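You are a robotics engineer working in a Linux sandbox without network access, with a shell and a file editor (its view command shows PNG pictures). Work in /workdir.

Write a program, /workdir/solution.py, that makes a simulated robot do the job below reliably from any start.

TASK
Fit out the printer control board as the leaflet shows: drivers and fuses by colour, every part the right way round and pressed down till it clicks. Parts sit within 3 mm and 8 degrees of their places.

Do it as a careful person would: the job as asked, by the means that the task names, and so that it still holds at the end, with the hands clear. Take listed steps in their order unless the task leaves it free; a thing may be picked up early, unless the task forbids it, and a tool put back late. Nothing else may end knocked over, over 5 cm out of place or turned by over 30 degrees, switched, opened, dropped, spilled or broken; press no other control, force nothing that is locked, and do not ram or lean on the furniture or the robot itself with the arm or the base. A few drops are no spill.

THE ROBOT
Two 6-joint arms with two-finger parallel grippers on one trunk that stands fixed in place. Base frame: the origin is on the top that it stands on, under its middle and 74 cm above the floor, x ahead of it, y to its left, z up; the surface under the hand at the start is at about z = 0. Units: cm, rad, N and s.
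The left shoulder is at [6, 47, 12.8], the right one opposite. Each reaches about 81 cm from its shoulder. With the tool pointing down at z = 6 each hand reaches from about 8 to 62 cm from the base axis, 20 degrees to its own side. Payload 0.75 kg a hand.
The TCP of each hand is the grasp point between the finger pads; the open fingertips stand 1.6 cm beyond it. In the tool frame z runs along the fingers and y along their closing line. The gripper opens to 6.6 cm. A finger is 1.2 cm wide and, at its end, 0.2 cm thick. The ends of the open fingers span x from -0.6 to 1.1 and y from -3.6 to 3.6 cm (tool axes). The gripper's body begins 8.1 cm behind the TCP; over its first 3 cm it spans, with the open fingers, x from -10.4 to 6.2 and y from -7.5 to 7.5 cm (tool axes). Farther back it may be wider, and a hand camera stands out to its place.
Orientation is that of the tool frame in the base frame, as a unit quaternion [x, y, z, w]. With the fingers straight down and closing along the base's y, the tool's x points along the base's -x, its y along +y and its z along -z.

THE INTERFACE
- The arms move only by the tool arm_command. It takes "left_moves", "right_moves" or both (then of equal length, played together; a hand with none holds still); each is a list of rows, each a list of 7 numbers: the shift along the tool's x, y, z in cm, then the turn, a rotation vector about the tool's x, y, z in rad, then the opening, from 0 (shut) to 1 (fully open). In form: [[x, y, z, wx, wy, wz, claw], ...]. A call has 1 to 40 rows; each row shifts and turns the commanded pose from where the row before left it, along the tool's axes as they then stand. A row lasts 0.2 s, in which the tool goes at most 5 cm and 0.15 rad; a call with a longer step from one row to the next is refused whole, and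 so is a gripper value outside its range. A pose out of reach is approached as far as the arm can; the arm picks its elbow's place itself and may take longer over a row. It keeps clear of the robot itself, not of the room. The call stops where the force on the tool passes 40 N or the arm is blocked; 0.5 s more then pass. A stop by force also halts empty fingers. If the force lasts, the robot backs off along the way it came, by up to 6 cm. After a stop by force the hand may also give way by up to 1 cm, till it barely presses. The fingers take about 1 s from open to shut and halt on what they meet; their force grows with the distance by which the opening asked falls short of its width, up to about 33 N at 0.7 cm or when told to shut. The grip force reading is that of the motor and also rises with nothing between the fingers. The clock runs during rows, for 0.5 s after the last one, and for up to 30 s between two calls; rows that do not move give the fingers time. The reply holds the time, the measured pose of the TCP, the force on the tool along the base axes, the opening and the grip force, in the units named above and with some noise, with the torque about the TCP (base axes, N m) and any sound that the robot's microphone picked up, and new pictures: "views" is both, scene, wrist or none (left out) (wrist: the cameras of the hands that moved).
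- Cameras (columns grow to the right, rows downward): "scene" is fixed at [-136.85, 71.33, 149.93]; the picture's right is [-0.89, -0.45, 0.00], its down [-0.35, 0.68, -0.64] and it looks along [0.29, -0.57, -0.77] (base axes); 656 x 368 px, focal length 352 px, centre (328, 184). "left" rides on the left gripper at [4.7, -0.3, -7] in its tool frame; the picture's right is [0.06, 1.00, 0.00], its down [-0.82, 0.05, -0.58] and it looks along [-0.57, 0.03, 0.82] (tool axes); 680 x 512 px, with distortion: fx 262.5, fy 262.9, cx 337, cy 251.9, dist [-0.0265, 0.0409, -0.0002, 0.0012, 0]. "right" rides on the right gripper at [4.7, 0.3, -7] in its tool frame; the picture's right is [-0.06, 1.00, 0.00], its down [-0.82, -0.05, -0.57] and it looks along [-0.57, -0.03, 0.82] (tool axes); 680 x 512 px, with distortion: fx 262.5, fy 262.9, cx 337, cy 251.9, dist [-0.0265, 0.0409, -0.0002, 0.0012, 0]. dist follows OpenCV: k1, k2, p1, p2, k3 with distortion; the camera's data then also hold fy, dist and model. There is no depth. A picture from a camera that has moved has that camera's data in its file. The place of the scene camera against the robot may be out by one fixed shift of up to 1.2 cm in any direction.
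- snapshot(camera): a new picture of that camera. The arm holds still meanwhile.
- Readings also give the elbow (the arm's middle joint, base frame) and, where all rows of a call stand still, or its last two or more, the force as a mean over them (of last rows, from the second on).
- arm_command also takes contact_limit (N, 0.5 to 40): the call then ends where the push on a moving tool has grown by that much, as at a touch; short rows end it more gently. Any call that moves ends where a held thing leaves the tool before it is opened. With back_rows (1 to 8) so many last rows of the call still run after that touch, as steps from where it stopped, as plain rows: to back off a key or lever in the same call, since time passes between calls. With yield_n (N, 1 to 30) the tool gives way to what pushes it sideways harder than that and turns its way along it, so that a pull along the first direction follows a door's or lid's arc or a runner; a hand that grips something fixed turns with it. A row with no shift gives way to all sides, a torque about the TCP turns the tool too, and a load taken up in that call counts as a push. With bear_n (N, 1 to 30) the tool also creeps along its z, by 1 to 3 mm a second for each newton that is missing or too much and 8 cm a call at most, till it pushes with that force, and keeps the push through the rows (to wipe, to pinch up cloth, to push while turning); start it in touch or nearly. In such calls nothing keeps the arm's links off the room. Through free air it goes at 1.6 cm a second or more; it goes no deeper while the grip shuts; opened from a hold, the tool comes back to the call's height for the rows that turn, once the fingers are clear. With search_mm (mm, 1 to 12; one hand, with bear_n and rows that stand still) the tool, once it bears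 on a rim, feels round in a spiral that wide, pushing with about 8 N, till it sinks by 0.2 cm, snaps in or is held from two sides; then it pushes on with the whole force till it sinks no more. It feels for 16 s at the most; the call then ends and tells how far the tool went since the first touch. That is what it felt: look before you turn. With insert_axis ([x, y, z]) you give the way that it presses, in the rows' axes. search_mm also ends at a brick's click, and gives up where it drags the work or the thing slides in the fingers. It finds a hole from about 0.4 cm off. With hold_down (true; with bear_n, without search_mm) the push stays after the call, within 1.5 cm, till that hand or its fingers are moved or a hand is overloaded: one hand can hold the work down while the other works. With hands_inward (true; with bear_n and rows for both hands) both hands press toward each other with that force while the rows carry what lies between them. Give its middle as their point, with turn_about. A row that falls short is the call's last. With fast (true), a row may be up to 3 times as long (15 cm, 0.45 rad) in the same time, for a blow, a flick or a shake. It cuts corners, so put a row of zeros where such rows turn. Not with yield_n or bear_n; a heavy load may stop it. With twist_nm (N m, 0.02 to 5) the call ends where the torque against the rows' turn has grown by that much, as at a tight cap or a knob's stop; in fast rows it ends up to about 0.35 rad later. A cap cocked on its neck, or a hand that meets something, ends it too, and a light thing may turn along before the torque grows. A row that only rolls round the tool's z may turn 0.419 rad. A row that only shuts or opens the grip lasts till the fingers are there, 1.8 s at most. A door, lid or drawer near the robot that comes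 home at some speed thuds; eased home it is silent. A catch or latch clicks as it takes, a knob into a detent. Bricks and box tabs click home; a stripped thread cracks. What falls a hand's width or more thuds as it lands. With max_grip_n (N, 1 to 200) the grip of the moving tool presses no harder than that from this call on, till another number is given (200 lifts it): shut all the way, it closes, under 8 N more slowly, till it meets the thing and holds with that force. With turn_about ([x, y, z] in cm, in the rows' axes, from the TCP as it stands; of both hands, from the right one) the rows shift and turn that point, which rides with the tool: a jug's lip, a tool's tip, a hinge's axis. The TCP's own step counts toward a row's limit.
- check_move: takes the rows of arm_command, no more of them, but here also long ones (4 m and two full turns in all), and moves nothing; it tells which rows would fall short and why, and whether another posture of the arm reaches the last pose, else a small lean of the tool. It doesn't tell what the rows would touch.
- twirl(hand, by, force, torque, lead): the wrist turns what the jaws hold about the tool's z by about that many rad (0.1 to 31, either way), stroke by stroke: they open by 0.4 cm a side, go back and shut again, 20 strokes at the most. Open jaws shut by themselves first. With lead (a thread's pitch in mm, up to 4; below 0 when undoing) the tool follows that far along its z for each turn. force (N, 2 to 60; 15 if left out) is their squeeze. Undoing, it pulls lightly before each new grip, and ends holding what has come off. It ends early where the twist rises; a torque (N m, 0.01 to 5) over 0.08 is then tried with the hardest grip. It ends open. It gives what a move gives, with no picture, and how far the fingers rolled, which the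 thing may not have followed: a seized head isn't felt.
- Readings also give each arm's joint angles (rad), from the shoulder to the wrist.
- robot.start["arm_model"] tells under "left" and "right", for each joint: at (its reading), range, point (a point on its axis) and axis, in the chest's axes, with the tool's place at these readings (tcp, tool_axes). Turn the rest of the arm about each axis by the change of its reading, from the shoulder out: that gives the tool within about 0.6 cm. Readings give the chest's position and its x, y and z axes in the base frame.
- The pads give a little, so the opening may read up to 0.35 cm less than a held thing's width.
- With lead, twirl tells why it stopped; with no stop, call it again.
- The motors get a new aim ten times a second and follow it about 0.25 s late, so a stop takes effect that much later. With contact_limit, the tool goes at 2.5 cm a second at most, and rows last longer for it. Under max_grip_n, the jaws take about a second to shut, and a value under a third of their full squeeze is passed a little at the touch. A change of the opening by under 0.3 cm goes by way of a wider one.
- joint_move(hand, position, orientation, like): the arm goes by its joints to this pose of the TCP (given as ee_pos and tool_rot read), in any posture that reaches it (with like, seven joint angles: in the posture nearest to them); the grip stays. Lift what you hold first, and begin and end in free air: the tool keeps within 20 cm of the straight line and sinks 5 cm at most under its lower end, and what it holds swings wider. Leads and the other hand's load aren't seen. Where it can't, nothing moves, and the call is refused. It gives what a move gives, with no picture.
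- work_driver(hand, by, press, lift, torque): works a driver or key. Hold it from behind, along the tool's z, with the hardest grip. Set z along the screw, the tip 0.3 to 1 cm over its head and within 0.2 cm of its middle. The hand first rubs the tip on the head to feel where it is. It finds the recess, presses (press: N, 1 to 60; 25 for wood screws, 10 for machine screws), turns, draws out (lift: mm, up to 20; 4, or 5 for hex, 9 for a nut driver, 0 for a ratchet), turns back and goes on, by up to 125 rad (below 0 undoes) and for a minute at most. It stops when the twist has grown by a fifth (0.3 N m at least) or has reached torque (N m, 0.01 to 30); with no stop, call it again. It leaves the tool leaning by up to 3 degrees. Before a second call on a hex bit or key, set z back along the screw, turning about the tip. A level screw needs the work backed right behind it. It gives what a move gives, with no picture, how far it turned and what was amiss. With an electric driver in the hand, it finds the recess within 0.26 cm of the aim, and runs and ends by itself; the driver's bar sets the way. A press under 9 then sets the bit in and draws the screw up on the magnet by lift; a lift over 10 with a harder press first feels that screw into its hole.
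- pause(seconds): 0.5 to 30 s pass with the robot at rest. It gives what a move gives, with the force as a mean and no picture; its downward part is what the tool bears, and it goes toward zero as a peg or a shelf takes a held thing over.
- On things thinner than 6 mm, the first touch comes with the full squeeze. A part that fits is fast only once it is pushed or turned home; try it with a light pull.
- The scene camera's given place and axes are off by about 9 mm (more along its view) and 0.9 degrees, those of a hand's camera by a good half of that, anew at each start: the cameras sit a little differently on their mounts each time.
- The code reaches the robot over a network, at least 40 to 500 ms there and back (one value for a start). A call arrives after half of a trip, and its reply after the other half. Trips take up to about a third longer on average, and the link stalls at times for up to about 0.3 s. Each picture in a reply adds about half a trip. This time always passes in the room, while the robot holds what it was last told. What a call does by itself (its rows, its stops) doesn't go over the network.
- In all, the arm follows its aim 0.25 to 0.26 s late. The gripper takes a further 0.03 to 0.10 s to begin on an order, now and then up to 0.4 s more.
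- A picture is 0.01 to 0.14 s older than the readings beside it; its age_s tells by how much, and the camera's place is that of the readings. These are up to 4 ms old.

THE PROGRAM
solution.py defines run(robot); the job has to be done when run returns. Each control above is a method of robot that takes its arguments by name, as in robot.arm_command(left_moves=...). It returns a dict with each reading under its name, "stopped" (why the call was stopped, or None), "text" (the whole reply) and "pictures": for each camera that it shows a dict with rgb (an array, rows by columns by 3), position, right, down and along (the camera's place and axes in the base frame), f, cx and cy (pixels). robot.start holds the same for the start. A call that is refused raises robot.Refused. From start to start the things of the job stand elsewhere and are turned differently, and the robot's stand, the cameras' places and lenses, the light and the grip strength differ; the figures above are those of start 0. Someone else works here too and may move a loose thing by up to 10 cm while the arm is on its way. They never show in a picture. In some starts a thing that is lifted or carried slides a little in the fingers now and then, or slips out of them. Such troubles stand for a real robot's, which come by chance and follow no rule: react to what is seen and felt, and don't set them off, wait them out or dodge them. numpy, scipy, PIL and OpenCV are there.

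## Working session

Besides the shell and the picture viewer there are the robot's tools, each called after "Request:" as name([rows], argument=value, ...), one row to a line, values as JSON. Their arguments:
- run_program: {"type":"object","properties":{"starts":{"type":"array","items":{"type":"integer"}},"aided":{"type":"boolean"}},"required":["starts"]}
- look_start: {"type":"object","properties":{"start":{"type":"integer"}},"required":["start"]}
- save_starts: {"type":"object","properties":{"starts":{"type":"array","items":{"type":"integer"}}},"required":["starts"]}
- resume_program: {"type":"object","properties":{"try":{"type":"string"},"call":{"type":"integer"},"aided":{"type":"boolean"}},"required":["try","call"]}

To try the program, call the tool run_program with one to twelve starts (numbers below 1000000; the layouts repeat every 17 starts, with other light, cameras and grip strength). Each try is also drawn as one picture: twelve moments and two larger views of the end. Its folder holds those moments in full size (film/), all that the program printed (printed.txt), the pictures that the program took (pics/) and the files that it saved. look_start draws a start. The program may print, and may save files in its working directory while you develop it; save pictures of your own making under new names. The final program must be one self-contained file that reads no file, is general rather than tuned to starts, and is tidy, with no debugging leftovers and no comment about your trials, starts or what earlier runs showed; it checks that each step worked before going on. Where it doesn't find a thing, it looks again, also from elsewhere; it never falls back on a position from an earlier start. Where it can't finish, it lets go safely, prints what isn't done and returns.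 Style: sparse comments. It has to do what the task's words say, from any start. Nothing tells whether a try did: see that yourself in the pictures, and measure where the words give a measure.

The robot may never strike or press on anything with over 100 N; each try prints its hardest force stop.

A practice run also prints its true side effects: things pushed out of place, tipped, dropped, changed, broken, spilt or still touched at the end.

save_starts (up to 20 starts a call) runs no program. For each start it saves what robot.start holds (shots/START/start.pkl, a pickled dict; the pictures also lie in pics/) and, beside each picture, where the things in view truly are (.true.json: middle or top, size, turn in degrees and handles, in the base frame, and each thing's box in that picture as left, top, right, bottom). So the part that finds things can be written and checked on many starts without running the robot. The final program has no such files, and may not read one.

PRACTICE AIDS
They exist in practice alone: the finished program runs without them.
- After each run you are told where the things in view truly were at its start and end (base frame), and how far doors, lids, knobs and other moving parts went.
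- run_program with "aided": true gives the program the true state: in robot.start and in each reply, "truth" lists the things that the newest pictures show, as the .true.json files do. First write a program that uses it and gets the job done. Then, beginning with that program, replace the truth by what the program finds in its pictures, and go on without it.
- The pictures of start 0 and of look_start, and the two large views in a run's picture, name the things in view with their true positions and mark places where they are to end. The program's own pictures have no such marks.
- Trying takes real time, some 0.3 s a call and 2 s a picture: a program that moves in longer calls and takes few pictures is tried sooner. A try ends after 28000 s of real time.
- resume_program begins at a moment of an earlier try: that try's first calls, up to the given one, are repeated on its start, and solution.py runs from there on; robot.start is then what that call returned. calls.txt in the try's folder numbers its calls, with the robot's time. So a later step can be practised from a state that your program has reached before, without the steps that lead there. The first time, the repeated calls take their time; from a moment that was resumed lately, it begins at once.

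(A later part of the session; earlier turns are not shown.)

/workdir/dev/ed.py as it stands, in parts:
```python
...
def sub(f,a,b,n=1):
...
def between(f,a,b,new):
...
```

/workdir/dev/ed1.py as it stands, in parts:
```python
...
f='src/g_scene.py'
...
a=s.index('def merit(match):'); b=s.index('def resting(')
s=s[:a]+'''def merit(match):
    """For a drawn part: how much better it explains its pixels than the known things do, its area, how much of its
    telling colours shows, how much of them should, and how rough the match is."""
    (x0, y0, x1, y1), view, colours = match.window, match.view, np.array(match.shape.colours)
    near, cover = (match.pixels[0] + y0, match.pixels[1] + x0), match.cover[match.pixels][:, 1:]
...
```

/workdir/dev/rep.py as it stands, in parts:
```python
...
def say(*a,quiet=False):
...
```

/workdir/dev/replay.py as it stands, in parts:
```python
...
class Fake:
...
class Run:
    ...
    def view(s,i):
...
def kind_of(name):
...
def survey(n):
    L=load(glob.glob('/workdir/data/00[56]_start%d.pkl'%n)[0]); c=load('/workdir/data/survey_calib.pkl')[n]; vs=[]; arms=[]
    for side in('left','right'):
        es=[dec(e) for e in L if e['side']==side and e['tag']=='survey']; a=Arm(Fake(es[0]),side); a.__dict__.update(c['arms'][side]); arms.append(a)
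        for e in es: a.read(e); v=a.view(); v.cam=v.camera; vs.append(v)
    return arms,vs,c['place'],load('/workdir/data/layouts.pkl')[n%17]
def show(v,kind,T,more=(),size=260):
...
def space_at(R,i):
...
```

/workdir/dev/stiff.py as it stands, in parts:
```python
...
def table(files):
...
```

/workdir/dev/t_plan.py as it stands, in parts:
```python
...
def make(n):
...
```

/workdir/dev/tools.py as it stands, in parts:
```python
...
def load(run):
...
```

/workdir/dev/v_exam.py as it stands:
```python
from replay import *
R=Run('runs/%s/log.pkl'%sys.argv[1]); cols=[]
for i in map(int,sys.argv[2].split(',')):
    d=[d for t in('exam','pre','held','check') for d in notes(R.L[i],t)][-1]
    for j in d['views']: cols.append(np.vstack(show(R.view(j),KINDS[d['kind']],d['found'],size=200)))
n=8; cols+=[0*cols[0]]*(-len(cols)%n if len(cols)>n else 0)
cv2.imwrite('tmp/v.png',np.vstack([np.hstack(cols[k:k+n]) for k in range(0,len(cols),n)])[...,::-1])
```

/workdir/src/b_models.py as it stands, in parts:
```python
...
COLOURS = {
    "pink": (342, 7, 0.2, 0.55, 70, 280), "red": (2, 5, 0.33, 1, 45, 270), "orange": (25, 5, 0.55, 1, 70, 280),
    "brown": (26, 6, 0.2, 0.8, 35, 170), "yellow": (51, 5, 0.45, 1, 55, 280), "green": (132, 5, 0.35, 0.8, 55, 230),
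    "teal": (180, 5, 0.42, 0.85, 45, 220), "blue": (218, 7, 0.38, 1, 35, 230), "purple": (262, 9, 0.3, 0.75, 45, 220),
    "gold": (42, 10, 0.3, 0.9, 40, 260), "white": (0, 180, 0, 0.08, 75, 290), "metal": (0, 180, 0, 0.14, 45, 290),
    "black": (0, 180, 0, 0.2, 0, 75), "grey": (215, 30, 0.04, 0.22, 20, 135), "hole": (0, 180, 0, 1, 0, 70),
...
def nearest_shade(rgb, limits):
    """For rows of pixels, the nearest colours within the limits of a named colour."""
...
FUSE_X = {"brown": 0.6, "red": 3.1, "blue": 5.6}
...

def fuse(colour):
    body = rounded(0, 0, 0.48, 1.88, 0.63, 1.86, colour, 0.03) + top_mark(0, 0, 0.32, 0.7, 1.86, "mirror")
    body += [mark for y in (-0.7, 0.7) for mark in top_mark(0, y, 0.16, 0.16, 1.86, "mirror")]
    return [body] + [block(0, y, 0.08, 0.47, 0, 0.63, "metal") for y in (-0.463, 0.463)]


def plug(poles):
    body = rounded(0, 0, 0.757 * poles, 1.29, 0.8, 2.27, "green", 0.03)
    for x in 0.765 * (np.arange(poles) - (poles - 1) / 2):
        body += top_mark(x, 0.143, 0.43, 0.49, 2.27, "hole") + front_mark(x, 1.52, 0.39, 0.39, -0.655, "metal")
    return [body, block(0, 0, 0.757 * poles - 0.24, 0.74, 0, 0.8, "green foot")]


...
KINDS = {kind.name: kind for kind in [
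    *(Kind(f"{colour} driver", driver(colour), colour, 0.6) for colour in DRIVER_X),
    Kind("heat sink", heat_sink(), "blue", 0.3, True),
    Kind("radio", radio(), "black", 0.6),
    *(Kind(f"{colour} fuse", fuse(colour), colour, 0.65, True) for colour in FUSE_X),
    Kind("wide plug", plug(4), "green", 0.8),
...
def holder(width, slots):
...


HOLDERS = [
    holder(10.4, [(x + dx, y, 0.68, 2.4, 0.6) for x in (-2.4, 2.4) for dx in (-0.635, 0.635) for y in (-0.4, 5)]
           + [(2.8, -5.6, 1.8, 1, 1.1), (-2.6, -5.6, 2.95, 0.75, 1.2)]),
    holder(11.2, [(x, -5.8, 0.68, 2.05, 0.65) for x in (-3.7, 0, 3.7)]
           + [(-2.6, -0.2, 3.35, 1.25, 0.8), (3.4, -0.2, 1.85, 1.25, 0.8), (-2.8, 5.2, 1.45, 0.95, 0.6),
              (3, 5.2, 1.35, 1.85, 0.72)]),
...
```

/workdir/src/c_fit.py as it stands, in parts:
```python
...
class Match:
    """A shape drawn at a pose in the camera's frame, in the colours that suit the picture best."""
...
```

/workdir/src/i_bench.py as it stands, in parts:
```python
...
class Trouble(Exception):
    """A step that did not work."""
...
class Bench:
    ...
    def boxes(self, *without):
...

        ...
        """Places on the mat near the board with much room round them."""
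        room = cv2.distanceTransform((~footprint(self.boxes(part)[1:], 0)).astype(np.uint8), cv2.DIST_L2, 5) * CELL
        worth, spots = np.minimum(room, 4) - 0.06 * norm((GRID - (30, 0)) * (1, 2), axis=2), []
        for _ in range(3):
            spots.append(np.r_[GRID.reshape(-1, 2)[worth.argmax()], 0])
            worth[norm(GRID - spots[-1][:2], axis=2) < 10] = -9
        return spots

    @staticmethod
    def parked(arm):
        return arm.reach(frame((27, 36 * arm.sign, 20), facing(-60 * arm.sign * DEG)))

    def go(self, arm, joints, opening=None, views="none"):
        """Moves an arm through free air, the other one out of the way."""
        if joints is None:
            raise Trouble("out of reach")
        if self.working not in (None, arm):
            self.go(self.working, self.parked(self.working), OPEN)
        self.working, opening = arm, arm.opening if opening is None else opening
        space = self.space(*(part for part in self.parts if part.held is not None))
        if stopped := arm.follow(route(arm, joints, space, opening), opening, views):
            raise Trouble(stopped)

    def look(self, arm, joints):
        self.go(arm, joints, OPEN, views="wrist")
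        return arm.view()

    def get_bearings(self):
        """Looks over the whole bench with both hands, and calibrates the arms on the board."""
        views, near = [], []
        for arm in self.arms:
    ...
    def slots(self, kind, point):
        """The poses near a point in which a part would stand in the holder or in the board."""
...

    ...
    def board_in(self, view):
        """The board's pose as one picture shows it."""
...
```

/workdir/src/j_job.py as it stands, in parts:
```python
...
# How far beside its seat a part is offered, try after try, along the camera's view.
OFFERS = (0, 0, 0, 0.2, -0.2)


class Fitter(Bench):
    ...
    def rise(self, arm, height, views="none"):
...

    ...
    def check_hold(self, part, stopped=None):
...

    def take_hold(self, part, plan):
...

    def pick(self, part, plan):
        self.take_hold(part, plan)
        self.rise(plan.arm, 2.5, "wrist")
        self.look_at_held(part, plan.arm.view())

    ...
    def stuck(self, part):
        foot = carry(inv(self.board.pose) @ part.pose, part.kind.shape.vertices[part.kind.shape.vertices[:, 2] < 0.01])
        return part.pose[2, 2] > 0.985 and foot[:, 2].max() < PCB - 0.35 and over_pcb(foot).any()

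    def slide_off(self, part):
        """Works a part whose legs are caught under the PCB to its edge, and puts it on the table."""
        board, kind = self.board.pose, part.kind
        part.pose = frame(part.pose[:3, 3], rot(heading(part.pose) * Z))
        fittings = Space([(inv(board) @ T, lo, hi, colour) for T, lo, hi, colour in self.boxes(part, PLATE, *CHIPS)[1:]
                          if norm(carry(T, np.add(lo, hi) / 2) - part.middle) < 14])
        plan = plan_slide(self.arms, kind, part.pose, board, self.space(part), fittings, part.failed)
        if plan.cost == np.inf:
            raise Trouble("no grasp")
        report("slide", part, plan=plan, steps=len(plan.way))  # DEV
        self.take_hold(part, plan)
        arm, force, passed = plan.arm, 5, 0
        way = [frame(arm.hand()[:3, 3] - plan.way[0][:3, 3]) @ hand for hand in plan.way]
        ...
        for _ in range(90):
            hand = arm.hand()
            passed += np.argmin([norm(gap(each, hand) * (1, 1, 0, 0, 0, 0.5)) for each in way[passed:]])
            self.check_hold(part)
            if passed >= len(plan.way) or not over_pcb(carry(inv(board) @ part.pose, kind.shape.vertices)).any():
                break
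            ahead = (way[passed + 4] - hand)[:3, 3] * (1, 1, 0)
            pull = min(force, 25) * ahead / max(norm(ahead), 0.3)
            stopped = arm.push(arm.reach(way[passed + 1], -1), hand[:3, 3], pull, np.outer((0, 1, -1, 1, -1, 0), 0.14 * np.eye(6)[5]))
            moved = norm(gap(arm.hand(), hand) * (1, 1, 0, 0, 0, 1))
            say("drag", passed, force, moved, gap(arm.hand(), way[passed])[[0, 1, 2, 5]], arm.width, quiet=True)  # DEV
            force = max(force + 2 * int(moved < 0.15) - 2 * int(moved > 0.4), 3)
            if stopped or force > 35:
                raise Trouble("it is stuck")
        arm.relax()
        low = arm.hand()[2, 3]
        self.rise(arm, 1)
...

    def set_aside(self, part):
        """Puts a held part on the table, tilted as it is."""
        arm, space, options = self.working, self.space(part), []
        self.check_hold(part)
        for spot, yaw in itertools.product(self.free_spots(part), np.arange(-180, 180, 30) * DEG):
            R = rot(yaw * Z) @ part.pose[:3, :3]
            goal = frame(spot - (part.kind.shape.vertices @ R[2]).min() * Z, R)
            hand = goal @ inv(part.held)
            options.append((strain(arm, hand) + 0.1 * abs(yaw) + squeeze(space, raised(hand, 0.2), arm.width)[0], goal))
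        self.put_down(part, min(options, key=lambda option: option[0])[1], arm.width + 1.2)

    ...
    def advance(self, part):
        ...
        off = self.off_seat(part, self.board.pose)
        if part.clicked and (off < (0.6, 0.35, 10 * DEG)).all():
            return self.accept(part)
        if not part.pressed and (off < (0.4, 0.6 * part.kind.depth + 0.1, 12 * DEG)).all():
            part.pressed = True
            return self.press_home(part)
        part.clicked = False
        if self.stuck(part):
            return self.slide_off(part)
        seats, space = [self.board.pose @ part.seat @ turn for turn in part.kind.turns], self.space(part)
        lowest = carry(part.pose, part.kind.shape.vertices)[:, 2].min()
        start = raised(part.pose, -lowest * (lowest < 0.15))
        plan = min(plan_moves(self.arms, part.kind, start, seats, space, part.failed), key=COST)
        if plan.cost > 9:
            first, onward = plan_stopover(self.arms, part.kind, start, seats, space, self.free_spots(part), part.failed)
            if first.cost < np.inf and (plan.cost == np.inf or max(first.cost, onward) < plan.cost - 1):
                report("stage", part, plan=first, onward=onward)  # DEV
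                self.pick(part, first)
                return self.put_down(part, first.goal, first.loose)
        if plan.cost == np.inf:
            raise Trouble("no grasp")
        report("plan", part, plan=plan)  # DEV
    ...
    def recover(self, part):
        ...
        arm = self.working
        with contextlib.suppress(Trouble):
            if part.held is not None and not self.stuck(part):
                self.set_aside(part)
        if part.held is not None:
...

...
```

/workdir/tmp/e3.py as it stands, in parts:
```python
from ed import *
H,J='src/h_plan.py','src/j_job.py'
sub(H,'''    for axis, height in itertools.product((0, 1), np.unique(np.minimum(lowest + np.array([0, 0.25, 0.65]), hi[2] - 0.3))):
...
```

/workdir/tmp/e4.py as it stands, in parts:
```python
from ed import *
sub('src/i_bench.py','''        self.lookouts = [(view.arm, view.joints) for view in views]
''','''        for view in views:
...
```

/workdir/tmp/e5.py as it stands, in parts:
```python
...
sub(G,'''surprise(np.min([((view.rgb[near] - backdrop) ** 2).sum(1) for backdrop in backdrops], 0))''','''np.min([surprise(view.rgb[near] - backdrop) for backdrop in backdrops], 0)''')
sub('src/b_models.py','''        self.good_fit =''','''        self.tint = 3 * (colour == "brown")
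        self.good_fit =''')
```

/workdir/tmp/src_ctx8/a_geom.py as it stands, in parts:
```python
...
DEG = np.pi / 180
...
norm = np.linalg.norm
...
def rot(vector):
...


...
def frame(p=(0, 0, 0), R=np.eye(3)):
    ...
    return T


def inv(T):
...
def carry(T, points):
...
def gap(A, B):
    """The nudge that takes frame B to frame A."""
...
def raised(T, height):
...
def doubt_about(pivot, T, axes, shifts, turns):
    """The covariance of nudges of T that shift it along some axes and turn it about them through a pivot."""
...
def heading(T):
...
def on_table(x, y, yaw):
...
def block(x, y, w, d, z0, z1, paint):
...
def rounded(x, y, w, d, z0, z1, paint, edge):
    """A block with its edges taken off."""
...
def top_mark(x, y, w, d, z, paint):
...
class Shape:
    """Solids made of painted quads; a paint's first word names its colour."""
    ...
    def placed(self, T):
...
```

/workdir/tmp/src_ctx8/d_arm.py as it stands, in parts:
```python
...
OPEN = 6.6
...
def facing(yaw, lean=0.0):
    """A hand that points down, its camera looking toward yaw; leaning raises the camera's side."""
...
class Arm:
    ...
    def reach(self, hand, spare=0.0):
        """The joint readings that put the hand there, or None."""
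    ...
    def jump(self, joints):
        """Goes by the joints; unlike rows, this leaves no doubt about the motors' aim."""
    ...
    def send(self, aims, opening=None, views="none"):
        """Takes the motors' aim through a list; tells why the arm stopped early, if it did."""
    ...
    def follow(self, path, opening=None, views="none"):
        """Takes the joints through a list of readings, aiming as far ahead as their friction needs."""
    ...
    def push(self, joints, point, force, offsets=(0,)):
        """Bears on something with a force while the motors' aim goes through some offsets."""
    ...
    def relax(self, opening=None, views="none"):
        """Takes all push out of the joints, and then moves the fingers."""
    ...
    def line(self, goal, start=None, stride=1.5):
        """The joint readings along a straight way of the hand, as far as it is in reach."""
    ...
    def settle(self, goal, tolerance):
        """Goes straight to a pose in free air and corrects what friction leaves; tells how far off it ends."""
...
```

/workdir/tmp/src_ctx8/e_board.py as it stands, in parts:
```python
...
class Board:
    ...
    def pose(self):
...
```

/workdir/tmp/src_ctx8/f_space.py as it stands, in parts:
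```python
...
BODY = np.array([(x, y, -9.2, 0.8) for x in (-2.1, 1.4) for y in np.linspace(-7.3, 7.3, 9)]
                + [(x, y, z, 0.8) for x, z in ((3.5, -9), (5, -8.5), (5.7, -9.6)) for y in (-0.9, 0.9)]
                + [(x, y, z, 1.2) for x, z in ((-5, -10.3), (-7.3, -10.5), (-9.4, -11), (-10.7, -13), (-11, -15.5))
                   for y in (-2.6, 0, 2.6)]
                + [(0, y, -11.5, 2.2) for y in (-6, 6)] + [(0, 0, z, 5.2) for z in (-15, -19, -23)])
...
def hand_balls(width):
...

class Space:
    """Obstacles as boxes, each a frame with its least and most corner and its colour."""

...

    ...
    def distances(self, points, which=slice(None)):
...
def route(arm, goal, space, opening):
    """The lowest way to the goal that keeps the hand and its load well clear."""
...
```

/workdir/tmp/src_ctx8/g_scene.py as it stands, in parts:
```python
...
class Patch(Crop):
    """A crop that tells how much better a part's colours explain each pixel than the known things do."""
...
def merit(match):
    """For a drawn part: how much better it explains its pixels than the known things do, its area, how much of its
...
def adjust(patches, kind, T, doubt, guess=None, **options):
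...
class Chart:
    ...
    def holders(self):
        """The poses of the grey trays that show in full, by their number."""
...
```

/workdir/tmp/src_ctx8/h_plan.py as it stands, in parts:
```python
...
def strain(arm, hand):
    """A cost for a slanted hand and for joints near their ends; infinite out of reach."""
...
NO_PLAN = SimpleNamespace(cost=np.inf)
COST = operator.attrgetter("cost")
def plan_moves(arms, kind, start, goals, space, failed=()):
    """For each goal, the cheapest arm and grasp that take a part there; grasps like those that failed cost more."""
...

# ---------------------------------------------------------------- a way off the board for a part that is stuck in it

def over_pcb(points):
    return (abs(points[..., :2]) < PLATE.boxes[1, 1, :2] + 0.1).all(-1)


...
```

```bash
cd /workdir; cat > tmp/w12.py <<'E'
from replay import *
from i_bench import *
lay=load('/workdir/data/layouts.pkl')
for n in range(17):
    L=lay[n]; L=L if isinstance(L,list) else list(L.values())
    H=[t for t in L if 'holder' in t['name']]
    o=[]
    for t in L:
        k=kind_of(t['name'])
        if not k or k.name in('card','stick'): continue
        for h in H:
            num=int('fuse' in h['name']); T=on_table(*h['centre'][:2],h['yaw']*DEG)
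            if (abs(carry(inv(T),np.array(t['centre']))[:2])<(6,8.4)).all():
                P=frame(np.array(t['centre']),rot(t['yaw']*DEG*Z))@frame(-k.shape.middle)
                sl=[(A,np.subtract(lo,(0,0,2)),hi,c) for A,lo,hi,c in HOLDERS[num].placed(T)[1:]]
                o.append('%s z%.1f T%d %.2f %s y%.0f'%(k.name,t['centre'][2],t['tilt'],Space(sl).distances(carry(P,k.shape.vertices)).min(),carry(inv(T),np.array(t['centre']))[:2].round(1),t['yaw']-h['yaw']))
    print(n,o)
E
./py tmp/w12.py; grep -E "pink" runs/022_start21/out.txt | head -8 | cut -c1-170;  ./py dev/v_exam.py 024_start31 38,52
```

```text
0 ['red fuse z0.9 T90 0.66 [-4.8 -7.4] y73', 'brown fuse z0.5 T108 1.25 [-1.8 -8.2] y90']
1 ['purple driver z1.2 T0 -0.32 [-2.4 -0.4] y0', 'yellow driver z1.2 T0 0.97 [-4.9  7. ] y141']
2 ['pink driver z1.2 T0 -0.30 [ 2.4 -0.4] y0', 'brown fuse z0.9 T90 0.53 [-5.1 -4.1] y22']
3 ['red driver z1.2 T0 0.57 [0.5 2.2] y-19', 'yellow driver z1.0 T31 1.02 [-5.6  6.7] y119']
4 ['pink driver z1.2 T0 -0.30 [ 2.4 -0.4] y0']
5 ['purple driver z1.2 T0 0.21 [-0.4  0.9] y37']
6 ['purple driver z1.2 T0 0.97 [4.7 2.2] y-40', 'yellow driver z1.2 T0 0.59 [-0.1  5.5] y183']
7 ['purple driver z1.2 T0 -0.33 [-2.4 -0.4] y0', 'pink driver z1.2 T0 0.17 [ 3.5 -2.4] y-61']
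8 []
9 ['purple driver z1.2 T0 0.48 [-0.3  1.4] y186', 'red driver z1.2 T0 0.37 [5.  5.3] y226']
10 ['yellow driver z1.2 T0 0.22 [-4.4  7. ] y212', 'pink driver z1.2 T0 0.45 [ 0.1 -1.2] y173', 'blue fuse z1.1 T107 0.25 [ 1.1 -5.9] y198']
11 ['purple driver z1.2 T0 -0.32 [-2.4 -0.4] y0', 'pink driver z1.2 T0 -0.32 [ 2.4 -0.4] y0', 'brown fuse z1.6 T1 -0.12 [ 2.8 -5.4] y260']
12 ['purple driver z1.2 T0 -0.34 [-2.4 -0.4] y0']
13 ['radio z1.4 T4 0.10 [-1.  -5.3] y23']
14 ['yellow driver z1.2 T1 -0.05 [-2.5  7.2] y135', 'brown fuse z0.9 T90 1.56 [ 1.8 -2.7] y-83', 'purple driver z1.2 T0 -0.31 [-2.4 -0.3] y0']
15 ['purple driver z1.2 T0 0.07 [0.5 0.6] y255', 'red fuse z0.9 T90 0.81 [ 2.6 -2.6] y13']
16 ['red driver z1.2 T0 -0.30 [2.4 5. ] y0', 'blue fuse z0.6 T76 1.23 [-2.6 -8.3] y90', 'narrow plug z1.8 T0 0.15 [1.4 5.8] y119']
23 stock purple driver [25.6 25.7 0.6]; red driver [41.4 -0.1 0.4]; yellow driver [36.1 25.7 0.2]; pink driver [31.6 13.4 1.0]; heat sink [11.8 -21.6 0.7]; heat sink [17.
107 exam pink driver fit 1.60 a 0.94 d [1.8 -1.2 2.7] 1 lead 3.99 B 3.74 at [31.8 13.3 1.3] t0 err [4.6 -3.2 1.1] T0 y0
107 plan pink driver left 3.66 tip [0.0 0.0 7.7] dir [0.0 0.1 -1.0] w 1.54 2.64
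110 pre pink driver fit 1.06 a 0.96 d [0.2 0.9 -0.4] 1 err [4.8 -2.2 0.7] T0 y1
115 grip pink driver miss 0.15 width -0.05 off [-0.4 1.3 -1.5]
116 held pink driver fit 0.39 a 0.82 d [0.4 0.0 -0.1] 0 err [4.9 -2.3 1.3] T1 y1 gain -0.00 by [-0.2 0.7 -1.8]
119 held pink driver fit 0.32 a 0.92 d [0.2 -0.0 0.5] 0 err [2.9 -0.4 -0.6] T0 y1 gain -0.01 by [0.6 -1.0 0.3]
119 hover pink driver board [0.9 1.7 -1.4]
```

```bash
cd /workdir; cat > tmp/w9.py <<'E'
from replay import *
from i_bench import *
np.set_printoptions(precision=2,suppress=True)
rows=[]
R=Run('024_start25'); b=Bench(Fake(R.L[0])); b.board.place=R.place; i=27
d=space_at(R,i); k=KINDS[d['kind']]; vs=[R.view(j) for j in d['views']]; sp=Space(d['boxes'])
T=space_at(R,26)['found']
for v in vs:
    p=Patch(v,k,carry(T,k.shape.middle),40,sp); f=adjust([p],k,T,doubt_about(T[:3,3],T,np.eye(3),.08,.003)); m=Match(p,k.shape,inv(p.camera)@f.pose); print(merit(m),gap(b.board_in(v),R.B)[:3]*10); x0,y0,x1,y1=m.window
    model=m.cover[...,1:]@m.paints+m.cover[...,:1]*m.behind; print([ (c,a.round().tolist(),nearest_shade(a[None,None],COLOURS[c])[0,0].round().tolist()) for a,c,w in zip(m.paints,k.shape.colours,m.cover[m.pixels].sum(0)[1:]) if w>15])
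    rows.append(np.hstack([cv2.resize(x.astype(np.float32),(200,200)) for x in(p.rgb*1.5,p.rgb[y0:y1,x0:x1]*1.5,model*1.5,np.dstack([m.usable*(1-m.cover[...,0])*255]*3),np.dstack([p.strange[y0:y1,x0:x1]*75]*3),np.dstack([p.likely*150]*3))]))
cv2.imwrite('tmp/v.png',np.vstack(rows)[...,::-1].clip(0,255).astype(np.uint8))
E
./py tmp/w9.py
```

```text
[0.34 1.93 1.03 1.39 4.34] [0.17 0.38 0.8 ]
[('brown', [25.0, 21.0, 12.0], [35.0, 27.0, 17.0]), ('brown', [63.0, 49.0, 24.0], [63.0, 45.0, 24.0]), ('brown', [101.0, 87.0, 76.0], [101.0, 87.0, 76.0]), ('brown', [220.0, 231.0, 227.0], [170.0, 154.0, 136.0]), ('mirror', [122.0, 116.0, 109.0], [122.0, 116.0, 109.0])]
[1.42 1.57 0.88 0.98 2.86] [-0.83  0.83  1.59]
[('brown', [73.0, 56.0, 31.0], [73.0, 53.0, 31.0]), ('brown', [45.0, 34.0, 18.0], [45.0, 33.0, 18.0]), ('brown', [81.0, 62.0, 46.0], [81.0, 62.0, 46.0]), ('brown', [0.0, 0.0, 0.0], [35.0, 30.0, 28.0]), ('mirror', [123.0, 115.0, 106.0], [123.0, 115.0, 106.0])]
[1.25 1.8  0.91 1.31 2.84] [0.12 1.57 1.34]
[('brown', [41.0, 33.0, 15.0], [40.0, 29.0, 15.0]), ('brown', [91.0, 75.0, 63.0], [91.0, 75.0, 63.0]), ('brown', [24.0, 16.0, 8.0], [35.0, 22.0, 12.0]), ('mirror', [125.0, 120.0, 113.0], [125.0, 120.0, 113.0])]
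[0.11 1.95 1.27 1.52 4.87] [-0.86  0.13  0.11]
[('brown', [63.0, 46.0, 25.0], [63.0, 45.0, 25.0]), ('brown', [80.0, 72.0, 55.0], [79.0, 68.0, 55.0]), ('brown', [118.0, 111.0, 101.0], [122.0, 110.0, 97.0]), ('mirror', [127.0, 126.0, 122.0], [127.0, 126.0, 122.0])]
```

View /workdir/tmp/v.png

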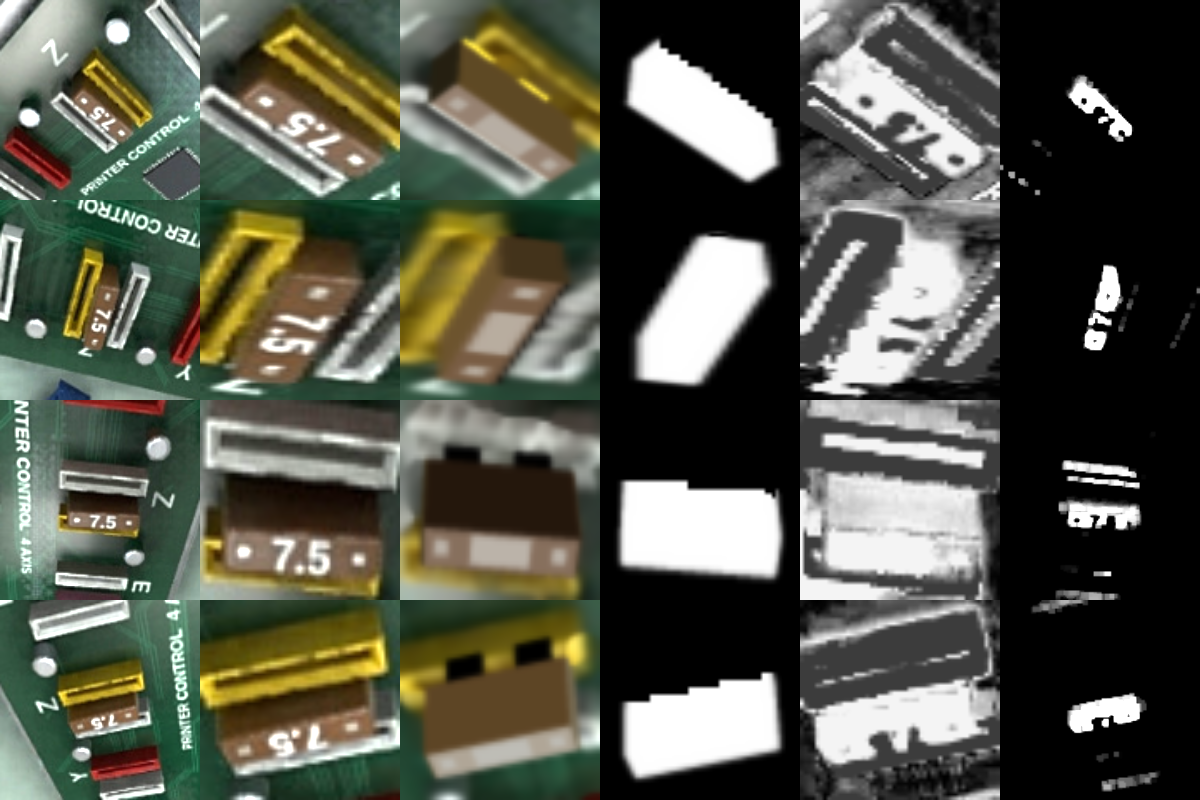

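```bash
cd /workdir; sed -i 's/key=(d\[.kind.\],d\[.views.\]\[0\])/key=(d["kind"],d["views"][0],len(d["views"]) if "start25" in r else 0)/' dev/t_exam.py; sed -n 122,150p src/a_geom.py; cat > tmp/fz.py <<'E'
from b_models import *
def mk(label,dots,w=.32,d=.7):
    for colour in FUSE_X:
        body = rounded(0, 0, 0.48, 1.88, 0.63, 1.86, colour, 0.03) + top_mark(0, 0, w, d, 1.86, label)
        if dots: body += [mark for y in (-0.7, 0.7) for mark in top_mark(0, y, 0.16, 0.16, 1.86, dots)]
        KINDS[colour+' fuse'].shape=Shape([body] + [block(0, y, 0.08, 0.47, 0, 0.63, "metal") for y in (-0.463, 0.463)])
E
cp tmp/fz.py dev/fz.py; time ./py dev/t_exam.py 022,023,024 fuse "import fz;fz.mk('mirror','mirror')" "fz.mk('metal label','metal label')" "fz.mk('metal label',None)" | cut -c1-420
```

```text
class Shape:
    """Solids made of painted quads; a paint's first word names its colour."""

    def __init__(self, solids):
        self.solids = solids
        faces = [face for solid in solids for face in solid]
        self.quads = np.array([quad for quad, _ in faces])
        normals = np.cross(self.quads[:, 2] - self.quads[:, 0], self.quads[:, 3] - self.quads[:, 1])
        self.normals = normals / norm(normals, axis=1, keepdims=True)
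        self.offsets = (self.normals * self.quads[:, 0]).sum(1)
        sides = (np.hstack([self.normals, -self.normals]) * ((1, 1.01, 0.9) * 2)).argmax(1)
        keys = [(paint, side) for (_, paint), side in zip(faces, sides)]
        groups = list(dict.fromkeys(keys))
        self.group = np.array([0] + [groups.index(key) + 1 for key in keys], np.uint8)
        self.colours = [key[0].split()[0] for key in groups]
        self.alike = np.equal.outer(self.colours, self.colours).astype(np.float32)
        points = [np.vstack([quad for quad, _ in solid]) for solid in solids]
        self.boxes = np.array([[p.min(0), p.max(0)] for p in points])
        self.lo, self.hi = self.boxes[:, 0].min(0), self.boxes[:, 1].max(0)
        self.size, self.middle = self.hi - self.lo, (self.lo + self.hi) / 2
        self.corners = self.lo + CORNERS * self.size
        self.vertices = np.unique(np.vstack(points).round(3), axis=0)
        self.first = np.cumsum([0] + [len(solid) for solid in solids])
        self.tree = self.split(np.arange(len(solids)))

    def moved(self, T):
        return Shape([[(carry(T, quad), paint) for quad, paint in solid] for solid in self.solids])

    def placed(self, T):
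blue fuse    v0 ok 24/24 B [2.  2.3 2.4 2.4] fit [0.2 0.3 0.3] lead [0.2 0.4 0.4] med [1.6 1.  1.  2.8] BAD  | false 24:27/2.3 24:29/2.2 24:31/2.1 24:25/2.0
blue fuse    v1 ok 23/24 B [2.5 2.7 2.9 2.9] fit [0.6 0.6 0.7] lead [0.7 0.9 1. ] med [1.8 1.  1.3 3. ] BAD 24t22:152 tilt B2.5 L0.6 | false 24:27/2.4 24:29/2.1 24:31/2.1 24:25/1.9
blue fuse    v2 ok 22/24 B [2.3 2.8 2.8 2.8] fit [0.5 0.6 0.6] lead [0.5 0.8 0.9] med [2.  1.  1.2 3. ] BAD 23t22:136 tilt B2.4 L0.5 24t22:152 tilt B2.1 L0.3 | false 24:27/2.3 24:31/2.1 24:29/2.1 24:25/1.9
brown fuse   v0 ok 24/31 B [1.3 1.5 1.5 1.6] fit [0.4 0.5 0.7] lead [0.  0.1 0.2] med [1.9 1.  1.5 2.9] BAD 23t28:97 far B1.8 L1.1 24t25:27 far B1.8 L0.6 24t25:74 far B1.2 L0.2 24t25:75 far B1.2 L0.2 24t25:76 far B1.8 L0.6 24t25:83 far B1.6 L0.2 24t25:85 far B1.6 L0.2 | false 25:107/2.0 28:46/2.0 25:134/1.9 28:70/1.8 25:133/1.8 28:40/1.8 28:94/1.7 25:140/1.7 25:100/1.7 28:88/1.7 25:29/1.7 25:67/1.6 25:99/1.6 25:140/1
brown fuse   v1 ok 29/31 B [1.7 2.  2.1 2.1] fit [0.8 1.  1. ] lead [0.2 0.5 0.5] med [1.9 0.9 1.4 2.9] BAD 24t25:25 tilt B2.0 L0.5 24t25:76 tilt B1.5 L0.1 | false 28:46/2.0 28:40/1.9 25:143/1.8 25:133/1.8 25:29/1.7 25:41/1.6 25:140/1.6 25:100/1.6 25:150/1.6 28:94/1.6 25:99/1.6 25:30/1.5 25:140/1.5 25:67/1.5 25:66/1.4 25:65/1.4
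brown fuse   v2 ok 30/31 B [1.5 1.6 1.7 1.8] fit [0.6 0.7 0.9] lead [0.1 0.3 0.3] med [1.8 0.9 1.3 2.8] BAD 24t25:27 far B1.8 L0.1 | false 28:46/2.0 25:106/1.8 28:68/1.8 28:94/1.8 25:134/1.8 25:133/1.8 25:100/1.7 25:140/1.7 25:29/1.7 28:70/1.7 28:40/1.6 25:150/1.6 25:41/1.6 25:140/1.6 25:99/1.5 25:67/1.5 25:98/1.4 25:66/1.4 25:65/1.4 25:120/1.3
red fuse     v0 ok 9/9 B [2.4 2.4 2.8 2.8] fit [0.3 0.4 0.6] lead [0.5 0.6 0.8] med [2.2 1.  0.8 2.9] BAD  | false 22:133/2.7 28:35/2.6
red fuse     v1 ok 9/9 B [2.8 2.8 2.9 3. ] fit [0.6 0.7 0.9] lead [0.7 0.7 1.1] med [2.2 1.  1.4 3. ] BAD  | false 22:133/2.7 28:35/2.6
red fuse     v2 ok 9/9 B [2.8 2.8 2.9 2.9] fit [0.6 0.6 0.8] lead [0.7 0.7 1. ] med [2.2 1.  1.2 3. ] BAD  | false 28:35/2.9 22:133/2.7
real	2m47.746s
user	4m53.270s
sys	0m0.470s
```

```bash
cd /workdir; cat > tmp/e.py <<'E'
from ed import *
between('src/b_models.py','def fuse(colour):','def plug(','''def fuse(colour):
    body = rounded(0, 0, 0.48, 1.88, 0.63, 1.86, colour, 0.03)
    for y, w, d in ((0, 0.32, 0.7), (-0.7, 0.16, 0.16), (0.7, 0.16, 0.16)):
        body += top_mark(0, y, w, d, 1.86, "metal label")
    return [body] + [block(0, y, 0.08, 0.47, 0, 0.63, "metal") for y in (-0.463, 0.463)]


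''')
sub('src/j_job.py','part.pose[2, 2] > 0.985 and','part.pose[2, 2] > 0.95 and')
sub('src/j_job.py','''        part.pose = frame(part.pose[:3, 3], rot(heading(part.pose) * Z))
''','''        top = kind.shape.hi[2] * Z
        part.pose = frame(carry(part.pose, top) - top, rot(heading(part.pose) * Z))
''')
sub('src/h_plan.py','''# ---------------------------------------------------------------- a way off the board for a part that is stuck in it

''','''# ---------------------------------------------------------------- freeing a part that is stuck


def plan_hold_down(arm, holder, pose, point, space):
    """The pose in which a shut hand bears on a holder near a point, or None."""
    steps = np.arange(-7, 7.1)
    spots = [carry(pose, np.array([x, y, 0.6])) for x in steps for y in steps if abs(x) < holder.hi[0] - 1]
    away = np.arctan2(*(point - arm.shoulder)[1::-1]) / DEG
    turns = [facing(yaw * DEG, lean * DEG) @ rot(roll * DEG * Z)
             for yaw in away + np.array([0, -30, 30]) for lean in (-15, -30, -45) for roll in range(0, 360, 45)]
    hands = [frame(spot, R) for spot in spots if space.distances((spot + 0.4 * Z)[None]).min() > 0.39 for R in turns]
    for hand in sorted(hands, key=lambda hand: norm(hand[:3, 3] - point) + 8 * hand[2, 2]):
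        if strain(arm, hand) < np.inf and all(space.room(raised(hand, height), hand_balls(0)) > 0.25 for height in (0.65, 3)):
            return hand
    return None


''')
sub('src/j_job.py','''    def pick(self, part, plan):
        self.take_hold(part, plan)
''','''    def wedged(self, part, number):
        """Whether a part touches the walls of a holder's slots without standing in one."""
        walls = Space([(T, lo - Z, hi, colour) for T, lo, hi, colour in HOLDERS[number].placed(self.holders[number])[1:]])
        slotted = any(norm(gap(part.pose, slot)) < 0.7 for slot in self.slots(part.kind, part.middle))
        room = walls.distances(carry(part.pose, part.kind.shape.vertices)).min()
        return part.pose[2, 2] > 0.95 and not slotted and room < 0.15 * len(part.failed)

    def pull_free(self, part, number):
        """Pulls a held part up while the other hand holds the holder down."""
        arm, helper, start = self.working, self.arms[self.working.side == "left"], self.working.hand()
        busy = [(start, ball[:3] - ball[3] - (0.8, 0.8, 2.5), ball[:3] + ball[3] + 0.8, "black") for ball in hand_balls(arm.width)]
        space = Space(self.boxes() + busy)
        hand = plan_hold_down(helper, HOLDERS[number], self.holders[number], part.middle, space)
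        if hand is None:
            return
        say("helper", (hand[:3, 3] - part.middle), hand[:3, 2])  # DEV
        try:
            self.travel(helper, helper.reach(raised(hand, 1.5), -1), space, 0)
            helper.settle(raised(hand, 0.6), 0.15)
            for force in (8, 25):
                self.check_hold(part, helper.push(helper.reach(raised(hand, 0.2), -1), hand[:3, 3], -force * Z))
            for force in range(5, 34, 4):
                joints = arm.reach(raised(start, arm.hand()[2, 3] - start[2, 3]), -1)
                self.check_hold(part, arm.push(joints, start[:3, 3], force * Z, 0.05 * TWIST))
                say("pull", force, gap(arm.hand(), start) * (10, 10, 10, 57, 57, 57), arm.width, arm.force, arm.reply[helper.side + "_ee_pos"], arm.reply[helper.side + "_force"], quiet=True)  # DEV
                if arm.hand()[2, 3] > start[2, 3] + 1:
                    return
            raise Trouble("it is stuck")
        finally:
            arm.relax()
            helper.relax()
            self.travel(helper, self.parked(helper), space, 0)

    def pick(self, part, plan):
        self.take_hold(part, plan)
        for number in self.holders:
            if self.wedged(part, number):
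                self.pull_free(part, number)
''')
sub('src/j_job.py','np.outer((0, 1, -1, 1, -1, 0), 0.14 * np.eye(6)[5]))','0.14 * TWIST)')
sub('src/j_job.py','OFFERS = (0, 0, 0, 0.2, -0.2)\n','OFFERS = (0, 0, 0, 0.2, -0.2)\nTWIST = np.outer((0, 1, -1, 1, -1, 0), np.eye(6)[5])\n')
between('src/i_bench.py','    def go(self','    def look(self','''    @staticmethod
    def travel(arm, joints, space, opening, views="none"):
        if joints is None:
            raise Trouble("out of reach")
        if stopped := arm.follow(route(arm, joints, space, opening), opening, views):
            raise Trouble(stopped)

    def go(self, arm, joints, opening=None, views="none"):
        """Moves an arm through free air, the other one out of the way."""
        if self.working not in (None, arm):
            self.go(self.working, self.parked(self.working), OPEN)
        self.working, opening = arm, arm.opening if opening is None else opening
        self.travel(arm, joints, self.space(*(part for part in self.parts if part.held is not None)), opening, views)

''')
sub('src/j_job.py','''            if part.held is not None and not self.stuck(part):
''','''            if part.held is not None and not self.stuck(part) and not any(self.wedged(part, each) for each in self.holders):
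''')
E
./py tmp/e.py; cat dev/t_plan.py | head -30; grep -n "viewpoint\|out of reach" src/*.py
```

```text
from replay import *
from j_job import *
import time
np.set_printoptions(precision=1,suppress=True)
LS=load('data/layouts.pkl'); C=load('data/survey_calib.pkl'); L0=load('data/013_start1.pkl')[0]
def make(n):
    F=Fitter(Fake(L0)); T=LS[n]; arms,vs,place,_=survey(n); c=Chart(vs,.6); H=c.holders()
    off=np.mean([H[t['name'][0]=='f'][:3,3]-t['centre'] for t in T if t['name'] in('driver holder','fuse holder')],0)*(1,1,0)
    F.board.place=place; F.holders=H; F.leaflets=c.leaflets()
    for t in T:
        k=kind_of(t['name'])
        if k:
            p=next(p for p in F.parts if p.kind is k and p.pose is None); R=rot(t['yaw']*DEG*Z)@rot(t['tilt']*DEG*(X if 'wide' in k.name else Y)); p.pose=frame(t['centre']+off-R@k.shape.middle,R); p.t=t
            p.pose=raised(p.pose,max(0,-carry(p.pose,k.shape.vertices)[:,2].min()))
    F.clutter=c.clutter(F.boxes()[1:]); return F
if __name__=='__main__':
  for n in map(int,sys.argv[1].split(',')):
    F=make(n); s=''; t00=time.process_time()
    for p in F.parts:
        if p.pose is None: continue
        t0=time.process_time(); B=F.board.pose; sp=F.space(p); seats=[B@p.seat@u for u in p.kind.turns]
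        if F.stuck(p):
            fit=Space([(inv(B)@T,lo,hi,c) for T,lo,hi,c in F.boxes(p,PLATE)[1:] if norm(carry(T,np.add(lo,hi)/2)-p.middle)<14])
            pl=plan_slide(F.arms,p.kind,p.pose,B,sp,fit,[])
            s+='\n  SLIDE %s %.1f'%(p.name,pl.cost)+(' %s w%.1f h%.2f n%d %s->%s turn %.0f'%(pl.arm.side,pl.width,pl.grasp[2,3],len(pl.way),(inv(B)@pl.way[0])[:2,3],(inv(B)@pl.way[-1])[:2,3],gap(pl.way[-1],pl.way[0])[5]/DEG) if pl.cost<np.inf else '')+' %.0fs;'%(time.process_time()-t0)
        else:
            pl=min(plan_moves(F.arms,p.kind,p.pose,seats,sp),key=COST)
            if pl.cost>6: s+=' %s t%d %.1f;'%(p.kind.name,p.t['tilt'],pl.cost)
            if pl.cost>9:
                a,b=plan_stopover(F.arms,p.kind,p.pose,seats,sp,F.free_spots(p),[]); s+='[%.1f %.1f %s %.0fs]'%(a.cost,b,a.cost<np.inf and (a.goal[:2,3],a.goal[2,:3]),time.process_time()-t0)
src/h_plan.py:38:    """A cost for a slanted hand and for joints near their ends; infinite out of reach."""
src/i_bench.py:91:            raise Trouble("out of reach")
src/i_bench.py:178:    def viewpoint(self, part, views):
src/i_bench.py:228:        kind, views = part.kind, [self.look(*self.viewpoint(part, []))]
src/i_bench.py:230:            views.append(self.look(*self.viewpoint(part, views)))
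```

```bash
cd /workdir; cat > tmp/e.py <<'E'
from ed import *
sub('src/i_bench.py','''        if joints is None:
            raise Trouble("out of reach")
''','')
sub('src/i_bench.py','''out of the way."""
''','''out of the way."""
        if joints is None:
            raise Trouble("out of reach")
''')
sub('src/j_job.py','room < 0.15 * len(part.failed)','room < (0.1 if len(part.failed) < 2 else 0.4)')
sub('src/j_job.py','''            helper.relax()
''','''            helper.relax()
            self.rise(helper, 2)
''')
E
./py tmp/e.py; cat > dev/t_help.py <<'E'
from t_plan import *
for n,name in ((14,'yellow driver'),(15,'purple driver'),(7,'pink driver'),(11,'brown fuse'),(13,'radio'),(16,'narrow plug')):
    F=make(n); B=F.board.pose; p=[p for p in F.parts if p.name==name][0]; number=int('driver' not in name)
    pl=min(plan_moves(F.arms,p.kind,p.pose,[B@p.seat@u for u in p.kind.turns],F.space(p)),key=COST); arm=pl.arm; helper=F.arms[arm.side=='left']; start=p.pose@pl.grasp
    busy = [(start, ball[:3] - ball[3] - (0.8, 0.8, 2.5), ball[:3] + ball[3] + 0.8, "black") for ball in hand_balls(pl.width)]
    space = Space(F.boxes() + busy); t=time.process_time()
    hand = plan_hold_down(helper, HOLDERS[number], F.holders[number], p.middle, space)
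    print(n,F.wedged(p,number),arm.side,'%.0fs'%(time.process_time()-t),hand is not None and ((hand[:3,3]-p.middle),carry(inv(F.holders[number]),hand[:3,3]),hand[:3,2],hand[:3,0],helper.reach(hand)))
    if hand is not None:
        helper.joints=F.parked(helper); path=route(helper,helper.reach(raised(hand,1.5),-1),space,0); print(np.array([space.room(helper.hand(q),hand_balls(0)) for q in path]), np.array([space.room(helper.hand(q),hand_balls(OPEN)) for q in path]).min())
E
./py dev/t_help.py
```

```text
14 False left 4s (array([-1.4, -8.2, -0.6]), array([4. , 2. , 0.6]), array([-0.2,  0.7, -0.7]), array([-0.8,  0.3,  0.5]), array([1.2, 0.8, 1.3, 0.9, 0.6, 1.1]))
[3.  3.  3.  3.  3.  3.  3.  3.  3.  3.  3.  3.  3.  3.  3.  2.6 1.3 0.8 0.5] -1.0433076410011497
15 True left 9s (array([-7.4, -1.5, -0.6]), array([ 2. , -7. ,  0.6]), array([ 0.6,  0.4, -0.7]), array([ 0.8, -0.3,  0.5]), array([ 1.5,  0.8,  1.3, -0.9,  0.7, -1. ]))
[ 3.   3.   3.   3.   3.   3.   3.   3.   3.   3.   3.   3.   3.   3.   3.   3.   3.   3.   1.6 -0.4 -1.9 -2.  -2.5 -2.2 -2.2 -0.7  0.1  0.4] -2.8546112711294924
7 True left 12s False
11 True right 2s False
13 True right 3s False
16 False right 2s False
```

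```bash
cd /workdir; cat > tmp/e.py <<'E'
from ed import *
between('src/h_plan.py','def plan_hold_down','def over_pcb','''def plan_pull(arms, kind, start, holder, pose, boxes, failed):
    """A grasp on a part in a holder, with the pose in which the other, shut hand keeps the holder from tipping up."""
    def leverage(spot):
        return min((holder.hi[k] + sign * spot[k]) / max(holder.hi[k] + sign * point[k], 0.1) for k in (0, 1) for sign in (1, -1))

    arm, helper = sorted(arms, key=lambda arm: norm(arm.shoulder - start[:3, 3]))
    point, space, steps = (inv(pose) @ start)[:3, 3], Space(boxes), np.arange(-7, 7.1)
    away = np.arctan2(*(start[:3, 3] - helper.shoulder)[1::-1])
    turns = [facing(away + yaw * DEG, lean * DEG) @ rot(roll * DEG * Z)
             for lean in (-45, -35) for yaw in (0, -25, 25) for roll in range(0, 360, 45)]
    spots = [np.array([x, y, 0.6]) for x in steps for y in steps if abs(x) < holder.hi[0] - 1 and norm((x, y) - point[:2]) > 3]
    for spot in sorted(spots, key=leverage, reverse=True)[:35]:
        hands = [frame(carry(pose, spot), R) for R in turns]
        hands = [hand for hand in hands if strain(helper, hand) + strain(helper, hand @ BACK) < np.inf
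                 and space.room(raised(hand, 0.4), hand_balls(0)) > 0.15]
        for hand in sorted(hands, key=lambda hand: (carry(hand, BODY[:, :3]) @ rot(away * Z)[:, 0]).max())[:1]:
            taken = Space(boxes + hand_boxes(raised(hand, 0.5), 0) + hand_boxes(raised(hand, 1.5), 0))
            plan = plan_moves([arm], kind, start, [raised(start, 1)], taken, failed)[0]
            if plan.cost < 9:
                plan.helper, plan.holding = helper, hand
                return plan
    return NO_PLAN


''')
sub('src/h_plan.py','''that is stuck

''','''that is stuck

BACK = frame(-8 * Z)

''')
sub('src/f_space.py','''class Space:''','''def hand_boxes(hand, width):
    return [(hand, ball[:3] - 0.9 * ball[3] - 0.8, ball[:3] + 0.9 * ball[3] + 0.8, "black") for ball in hand_balls(width)]


class Space:''')
between('src/j_job.py','    def wedged(','    def pick(','')
sub('src/j_job.py','''        for number in self.holders:
            if self.wedged(part, number):
                self.pull_free(part, number)
''','')
sub('src/j_job.py','''    def set_aside(self''','''    def wedged_in(self, part):
        """The holders whose slots' walls an upright part touches without standing in one."""
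        if part.pose[2, 2] < 0.95 or any(norm(gap(part.pose, slot)) < 0.7 for slot in self.slots(part.kind, part.middle)):
            return []
        walls = {number: Space([(T, lo - Z, hi, colour) for T, lo, hi, colour in HOLDERS[number].placed(pose)[1:]])
                 for number, pose in self.holders.items()}
        points = carry(part.pose, part.kind.shape.vertices)
        return [number for number in walls if walls[number].distances(points).min() < (0.4 if part.failed else 0.1)]

    def pull_free(self, part, plan):
        """Pulls a part up while the other hand holds its holder down, and puts it on the table."""
        self.take_hold(part, plan)
        arm, helper, start, near = plan.arm, plan.helper, plan.arm.hand(), raised(plan.holding, 1.2)
        space = Space(self.boxes() + hand_boxes(start, arm.width))
        say("helper", (near[:3, 3] - part.middle), near[:3, 2], start[:3, 2])  # DEV
        helper.send([], 0)
        self.travel(helper, helper.reach(near @ BACK, -1), space, 0)
        try:
            helper.jump(helper.joints)
            if helper.settle(near, 0.2) > 0.6:
                raise Trouble("the fingers met something")
            for force in (8, 25):
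                self.check_hold(part, helper.push(helper.reach(raised(plan.holding, 0.2), -1), near[:3, 3], -force * Z))
            for force in range(5, 34, 4):
                joints = arm.reach(raised(start, arm.hand()[2, 3] - start[2, 3]), -1)
                self.check_hold(part, arm.push(joints, start[:3, 3], force * Z, 0.05 * TWIST))
                say("pull", force, gap(arm.hand(), start) * (10, 10, 10, 57, 57, 57), arm.width, arm.force, arm.reply[helper.side + "_ee_pos"], arm.reply[helper.side + "_force"], quiet=True)  # DEV
                if arm.hand()[2, 3] > start[2, 3] + 1:
                    break
            else:
                raise Trouble("it is stuck")
        finally:
            arm.relax()
            helper.relax()
            helper.follow(helper.line(near) + helper.line(near @ BACK, near))
            self.travel(helper, self.parked(helper), space, 0)
        self.rise(arm, 2)
        self.set_aside(part)

    def set_aside(self''')
sub('src/j_job.py','and not any(self.wedged(part, each) for each in self.holders):','and not self.wedged_in(part):')
sub('src/j_job.py','''            return self.slide_off(part)
        seats''','''            return self.slide_off(part)
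        for number in self.wedged_in(part):
            plan = plan_pull(self.arms, part.kind, part.pose, HOLDERS[number], self.holders[number], self.boxes(part), part.failed)
            if plan.cost < np.inf:
                return self.pull_free(part, plan)
        seats''')
E
./py tmp/e.py; cat > dev/t_help.py <<'E'
from t_plan import *
for n,name in ((14,'yellow driver'),(15,'purple driver'),(7,'pink driver'),(11,'brown fuse'),(13,'radio'),(16,'narrow plug')):
    F=make(n); B=F.board.pose; p=[p for p in F.parts if p.name==name][0]; number=int('driver' not in name); t=time.process_time()
    pl=plan_pull(F.arms,p.kind,p.pose,HOLDERS[number],F.holders[number],F.boxes(p),[])
    print(n,F.wedged_in(p),'%.0fs'%(time.process_time()-t),pl.cost)
    if pl.cost<99:
        hand,helper,start=pl.holding,pl.helper,p.pose@pl.grasp; space = Space(F.boxes() + hand_boxes(start,pl.width)); near=raised(hand,1.2)
        print('  ',(hand[:3,3]-p.middle),carry(inv(F.holders[number]),hand[:3,3]),hand[:3,2],hand[:3,0],helper.reach(hand),'main',start[:3,2],start[:3,0],pl.width,pl.grasp[:3,3])
        helper.joints=F.parked(helper); helper.width=0; path=route(helper,helper.reach(near@BACK,-1),space,0)+helper.line(near,near@BACK); print('  ',np.array([space.room(helper.hand(q),hand_balls(0)) for q in path]))
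E
./py dev/t_help.py
```

```text
14 [] 2s 4.921350256973536
   [-2.2 -2.9 -0.6] [-1.   4.   0.6] [-0.1  0.7 -0.7] [1.  0.2 0. ] [ 1.2  0.9  1.   0.7  0.6 -2.5] main [-0.1 -0.5 -0.9] [-0.2 -0.8  0.5] 2.03 [-0.1  0.   0.7]
   [3.  3.  3.  3.  3.  3.  3.  3.  3.  3.  3.  3.  3.  3.  3.  3.  3.  3.  3.  3.  3.  3.  3.  3.  3.  3.  3.  2.8 2.1 1.6 0.9 0.7]
15 [0] 5s 7.835607881476635
   [-3.4 -0.5 -0.6] [ 1.  -3.   0.6] [-0.   0.6 -0.8] [1. 0. 0.] [ 1.1  0.8  1.1  0.4  0.7 -2.3] main [-0.2 -0.8 -0.6] [ 0.2  0.6 -0.8] 1.54 [ 0.  -0.3  0.4]
   [3.  3.  3.  3.  3.  3.  3.  3.  3.  3.  3.  3.  3.  3.  3.  3.  3.  3.  3.  3.  3.  3.  3.  2.7 2.  1.5 1.1 0.7 0.4 0.3]
7 [0] 27s inf
11 [1] 4s 4.283446933233886
   [-0.4  3.6 -1. ] [-1.  -6.   0.6] [ 0.4 -0.6 -0.7] [-0.8 -0.6  0. ] [ 1.5  1.1  0.7 -0.6  0.8  2.4] main [-0.6  0.1 -0.8] [-0.8  0.2  0.6] 1.88 [0.1 0.  1.1]
   [ 3.   3.   3.   3.   3.   3.   3.   3.   3.   3.   3.   3.   3.   3.   3.   3.   3.   1.5 -0.7 -2.7 -3.5 -3.7 -3.5 -3.  -2.3 -1.4 -0.4  0.5  1.3  0.8  0.6]
13 [1] 4s 8.578720759600534
   [ 2.5  2.1 -0.8] [-3.  -3.   0.6] [ 0.1 -0.6 -0.8] [ 1.   0.2 -0. ] [ 1.3  0.9  0.9  0.   0.7 -1.6] main [-0.3  0.6 -0.7] [-0.3  0.7  0.7] 1.57 [0.7 0.  1. ]
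   [3.  3.  3.  3.  3.  3.  3.  3.  3.  3.  3.  3.  3.  3.  3.  3.  3.  3.  3.  3.  3.  3.  3.  3.  3.  2.  1.2 0.8 0.7]
16 [] 0s inf
```

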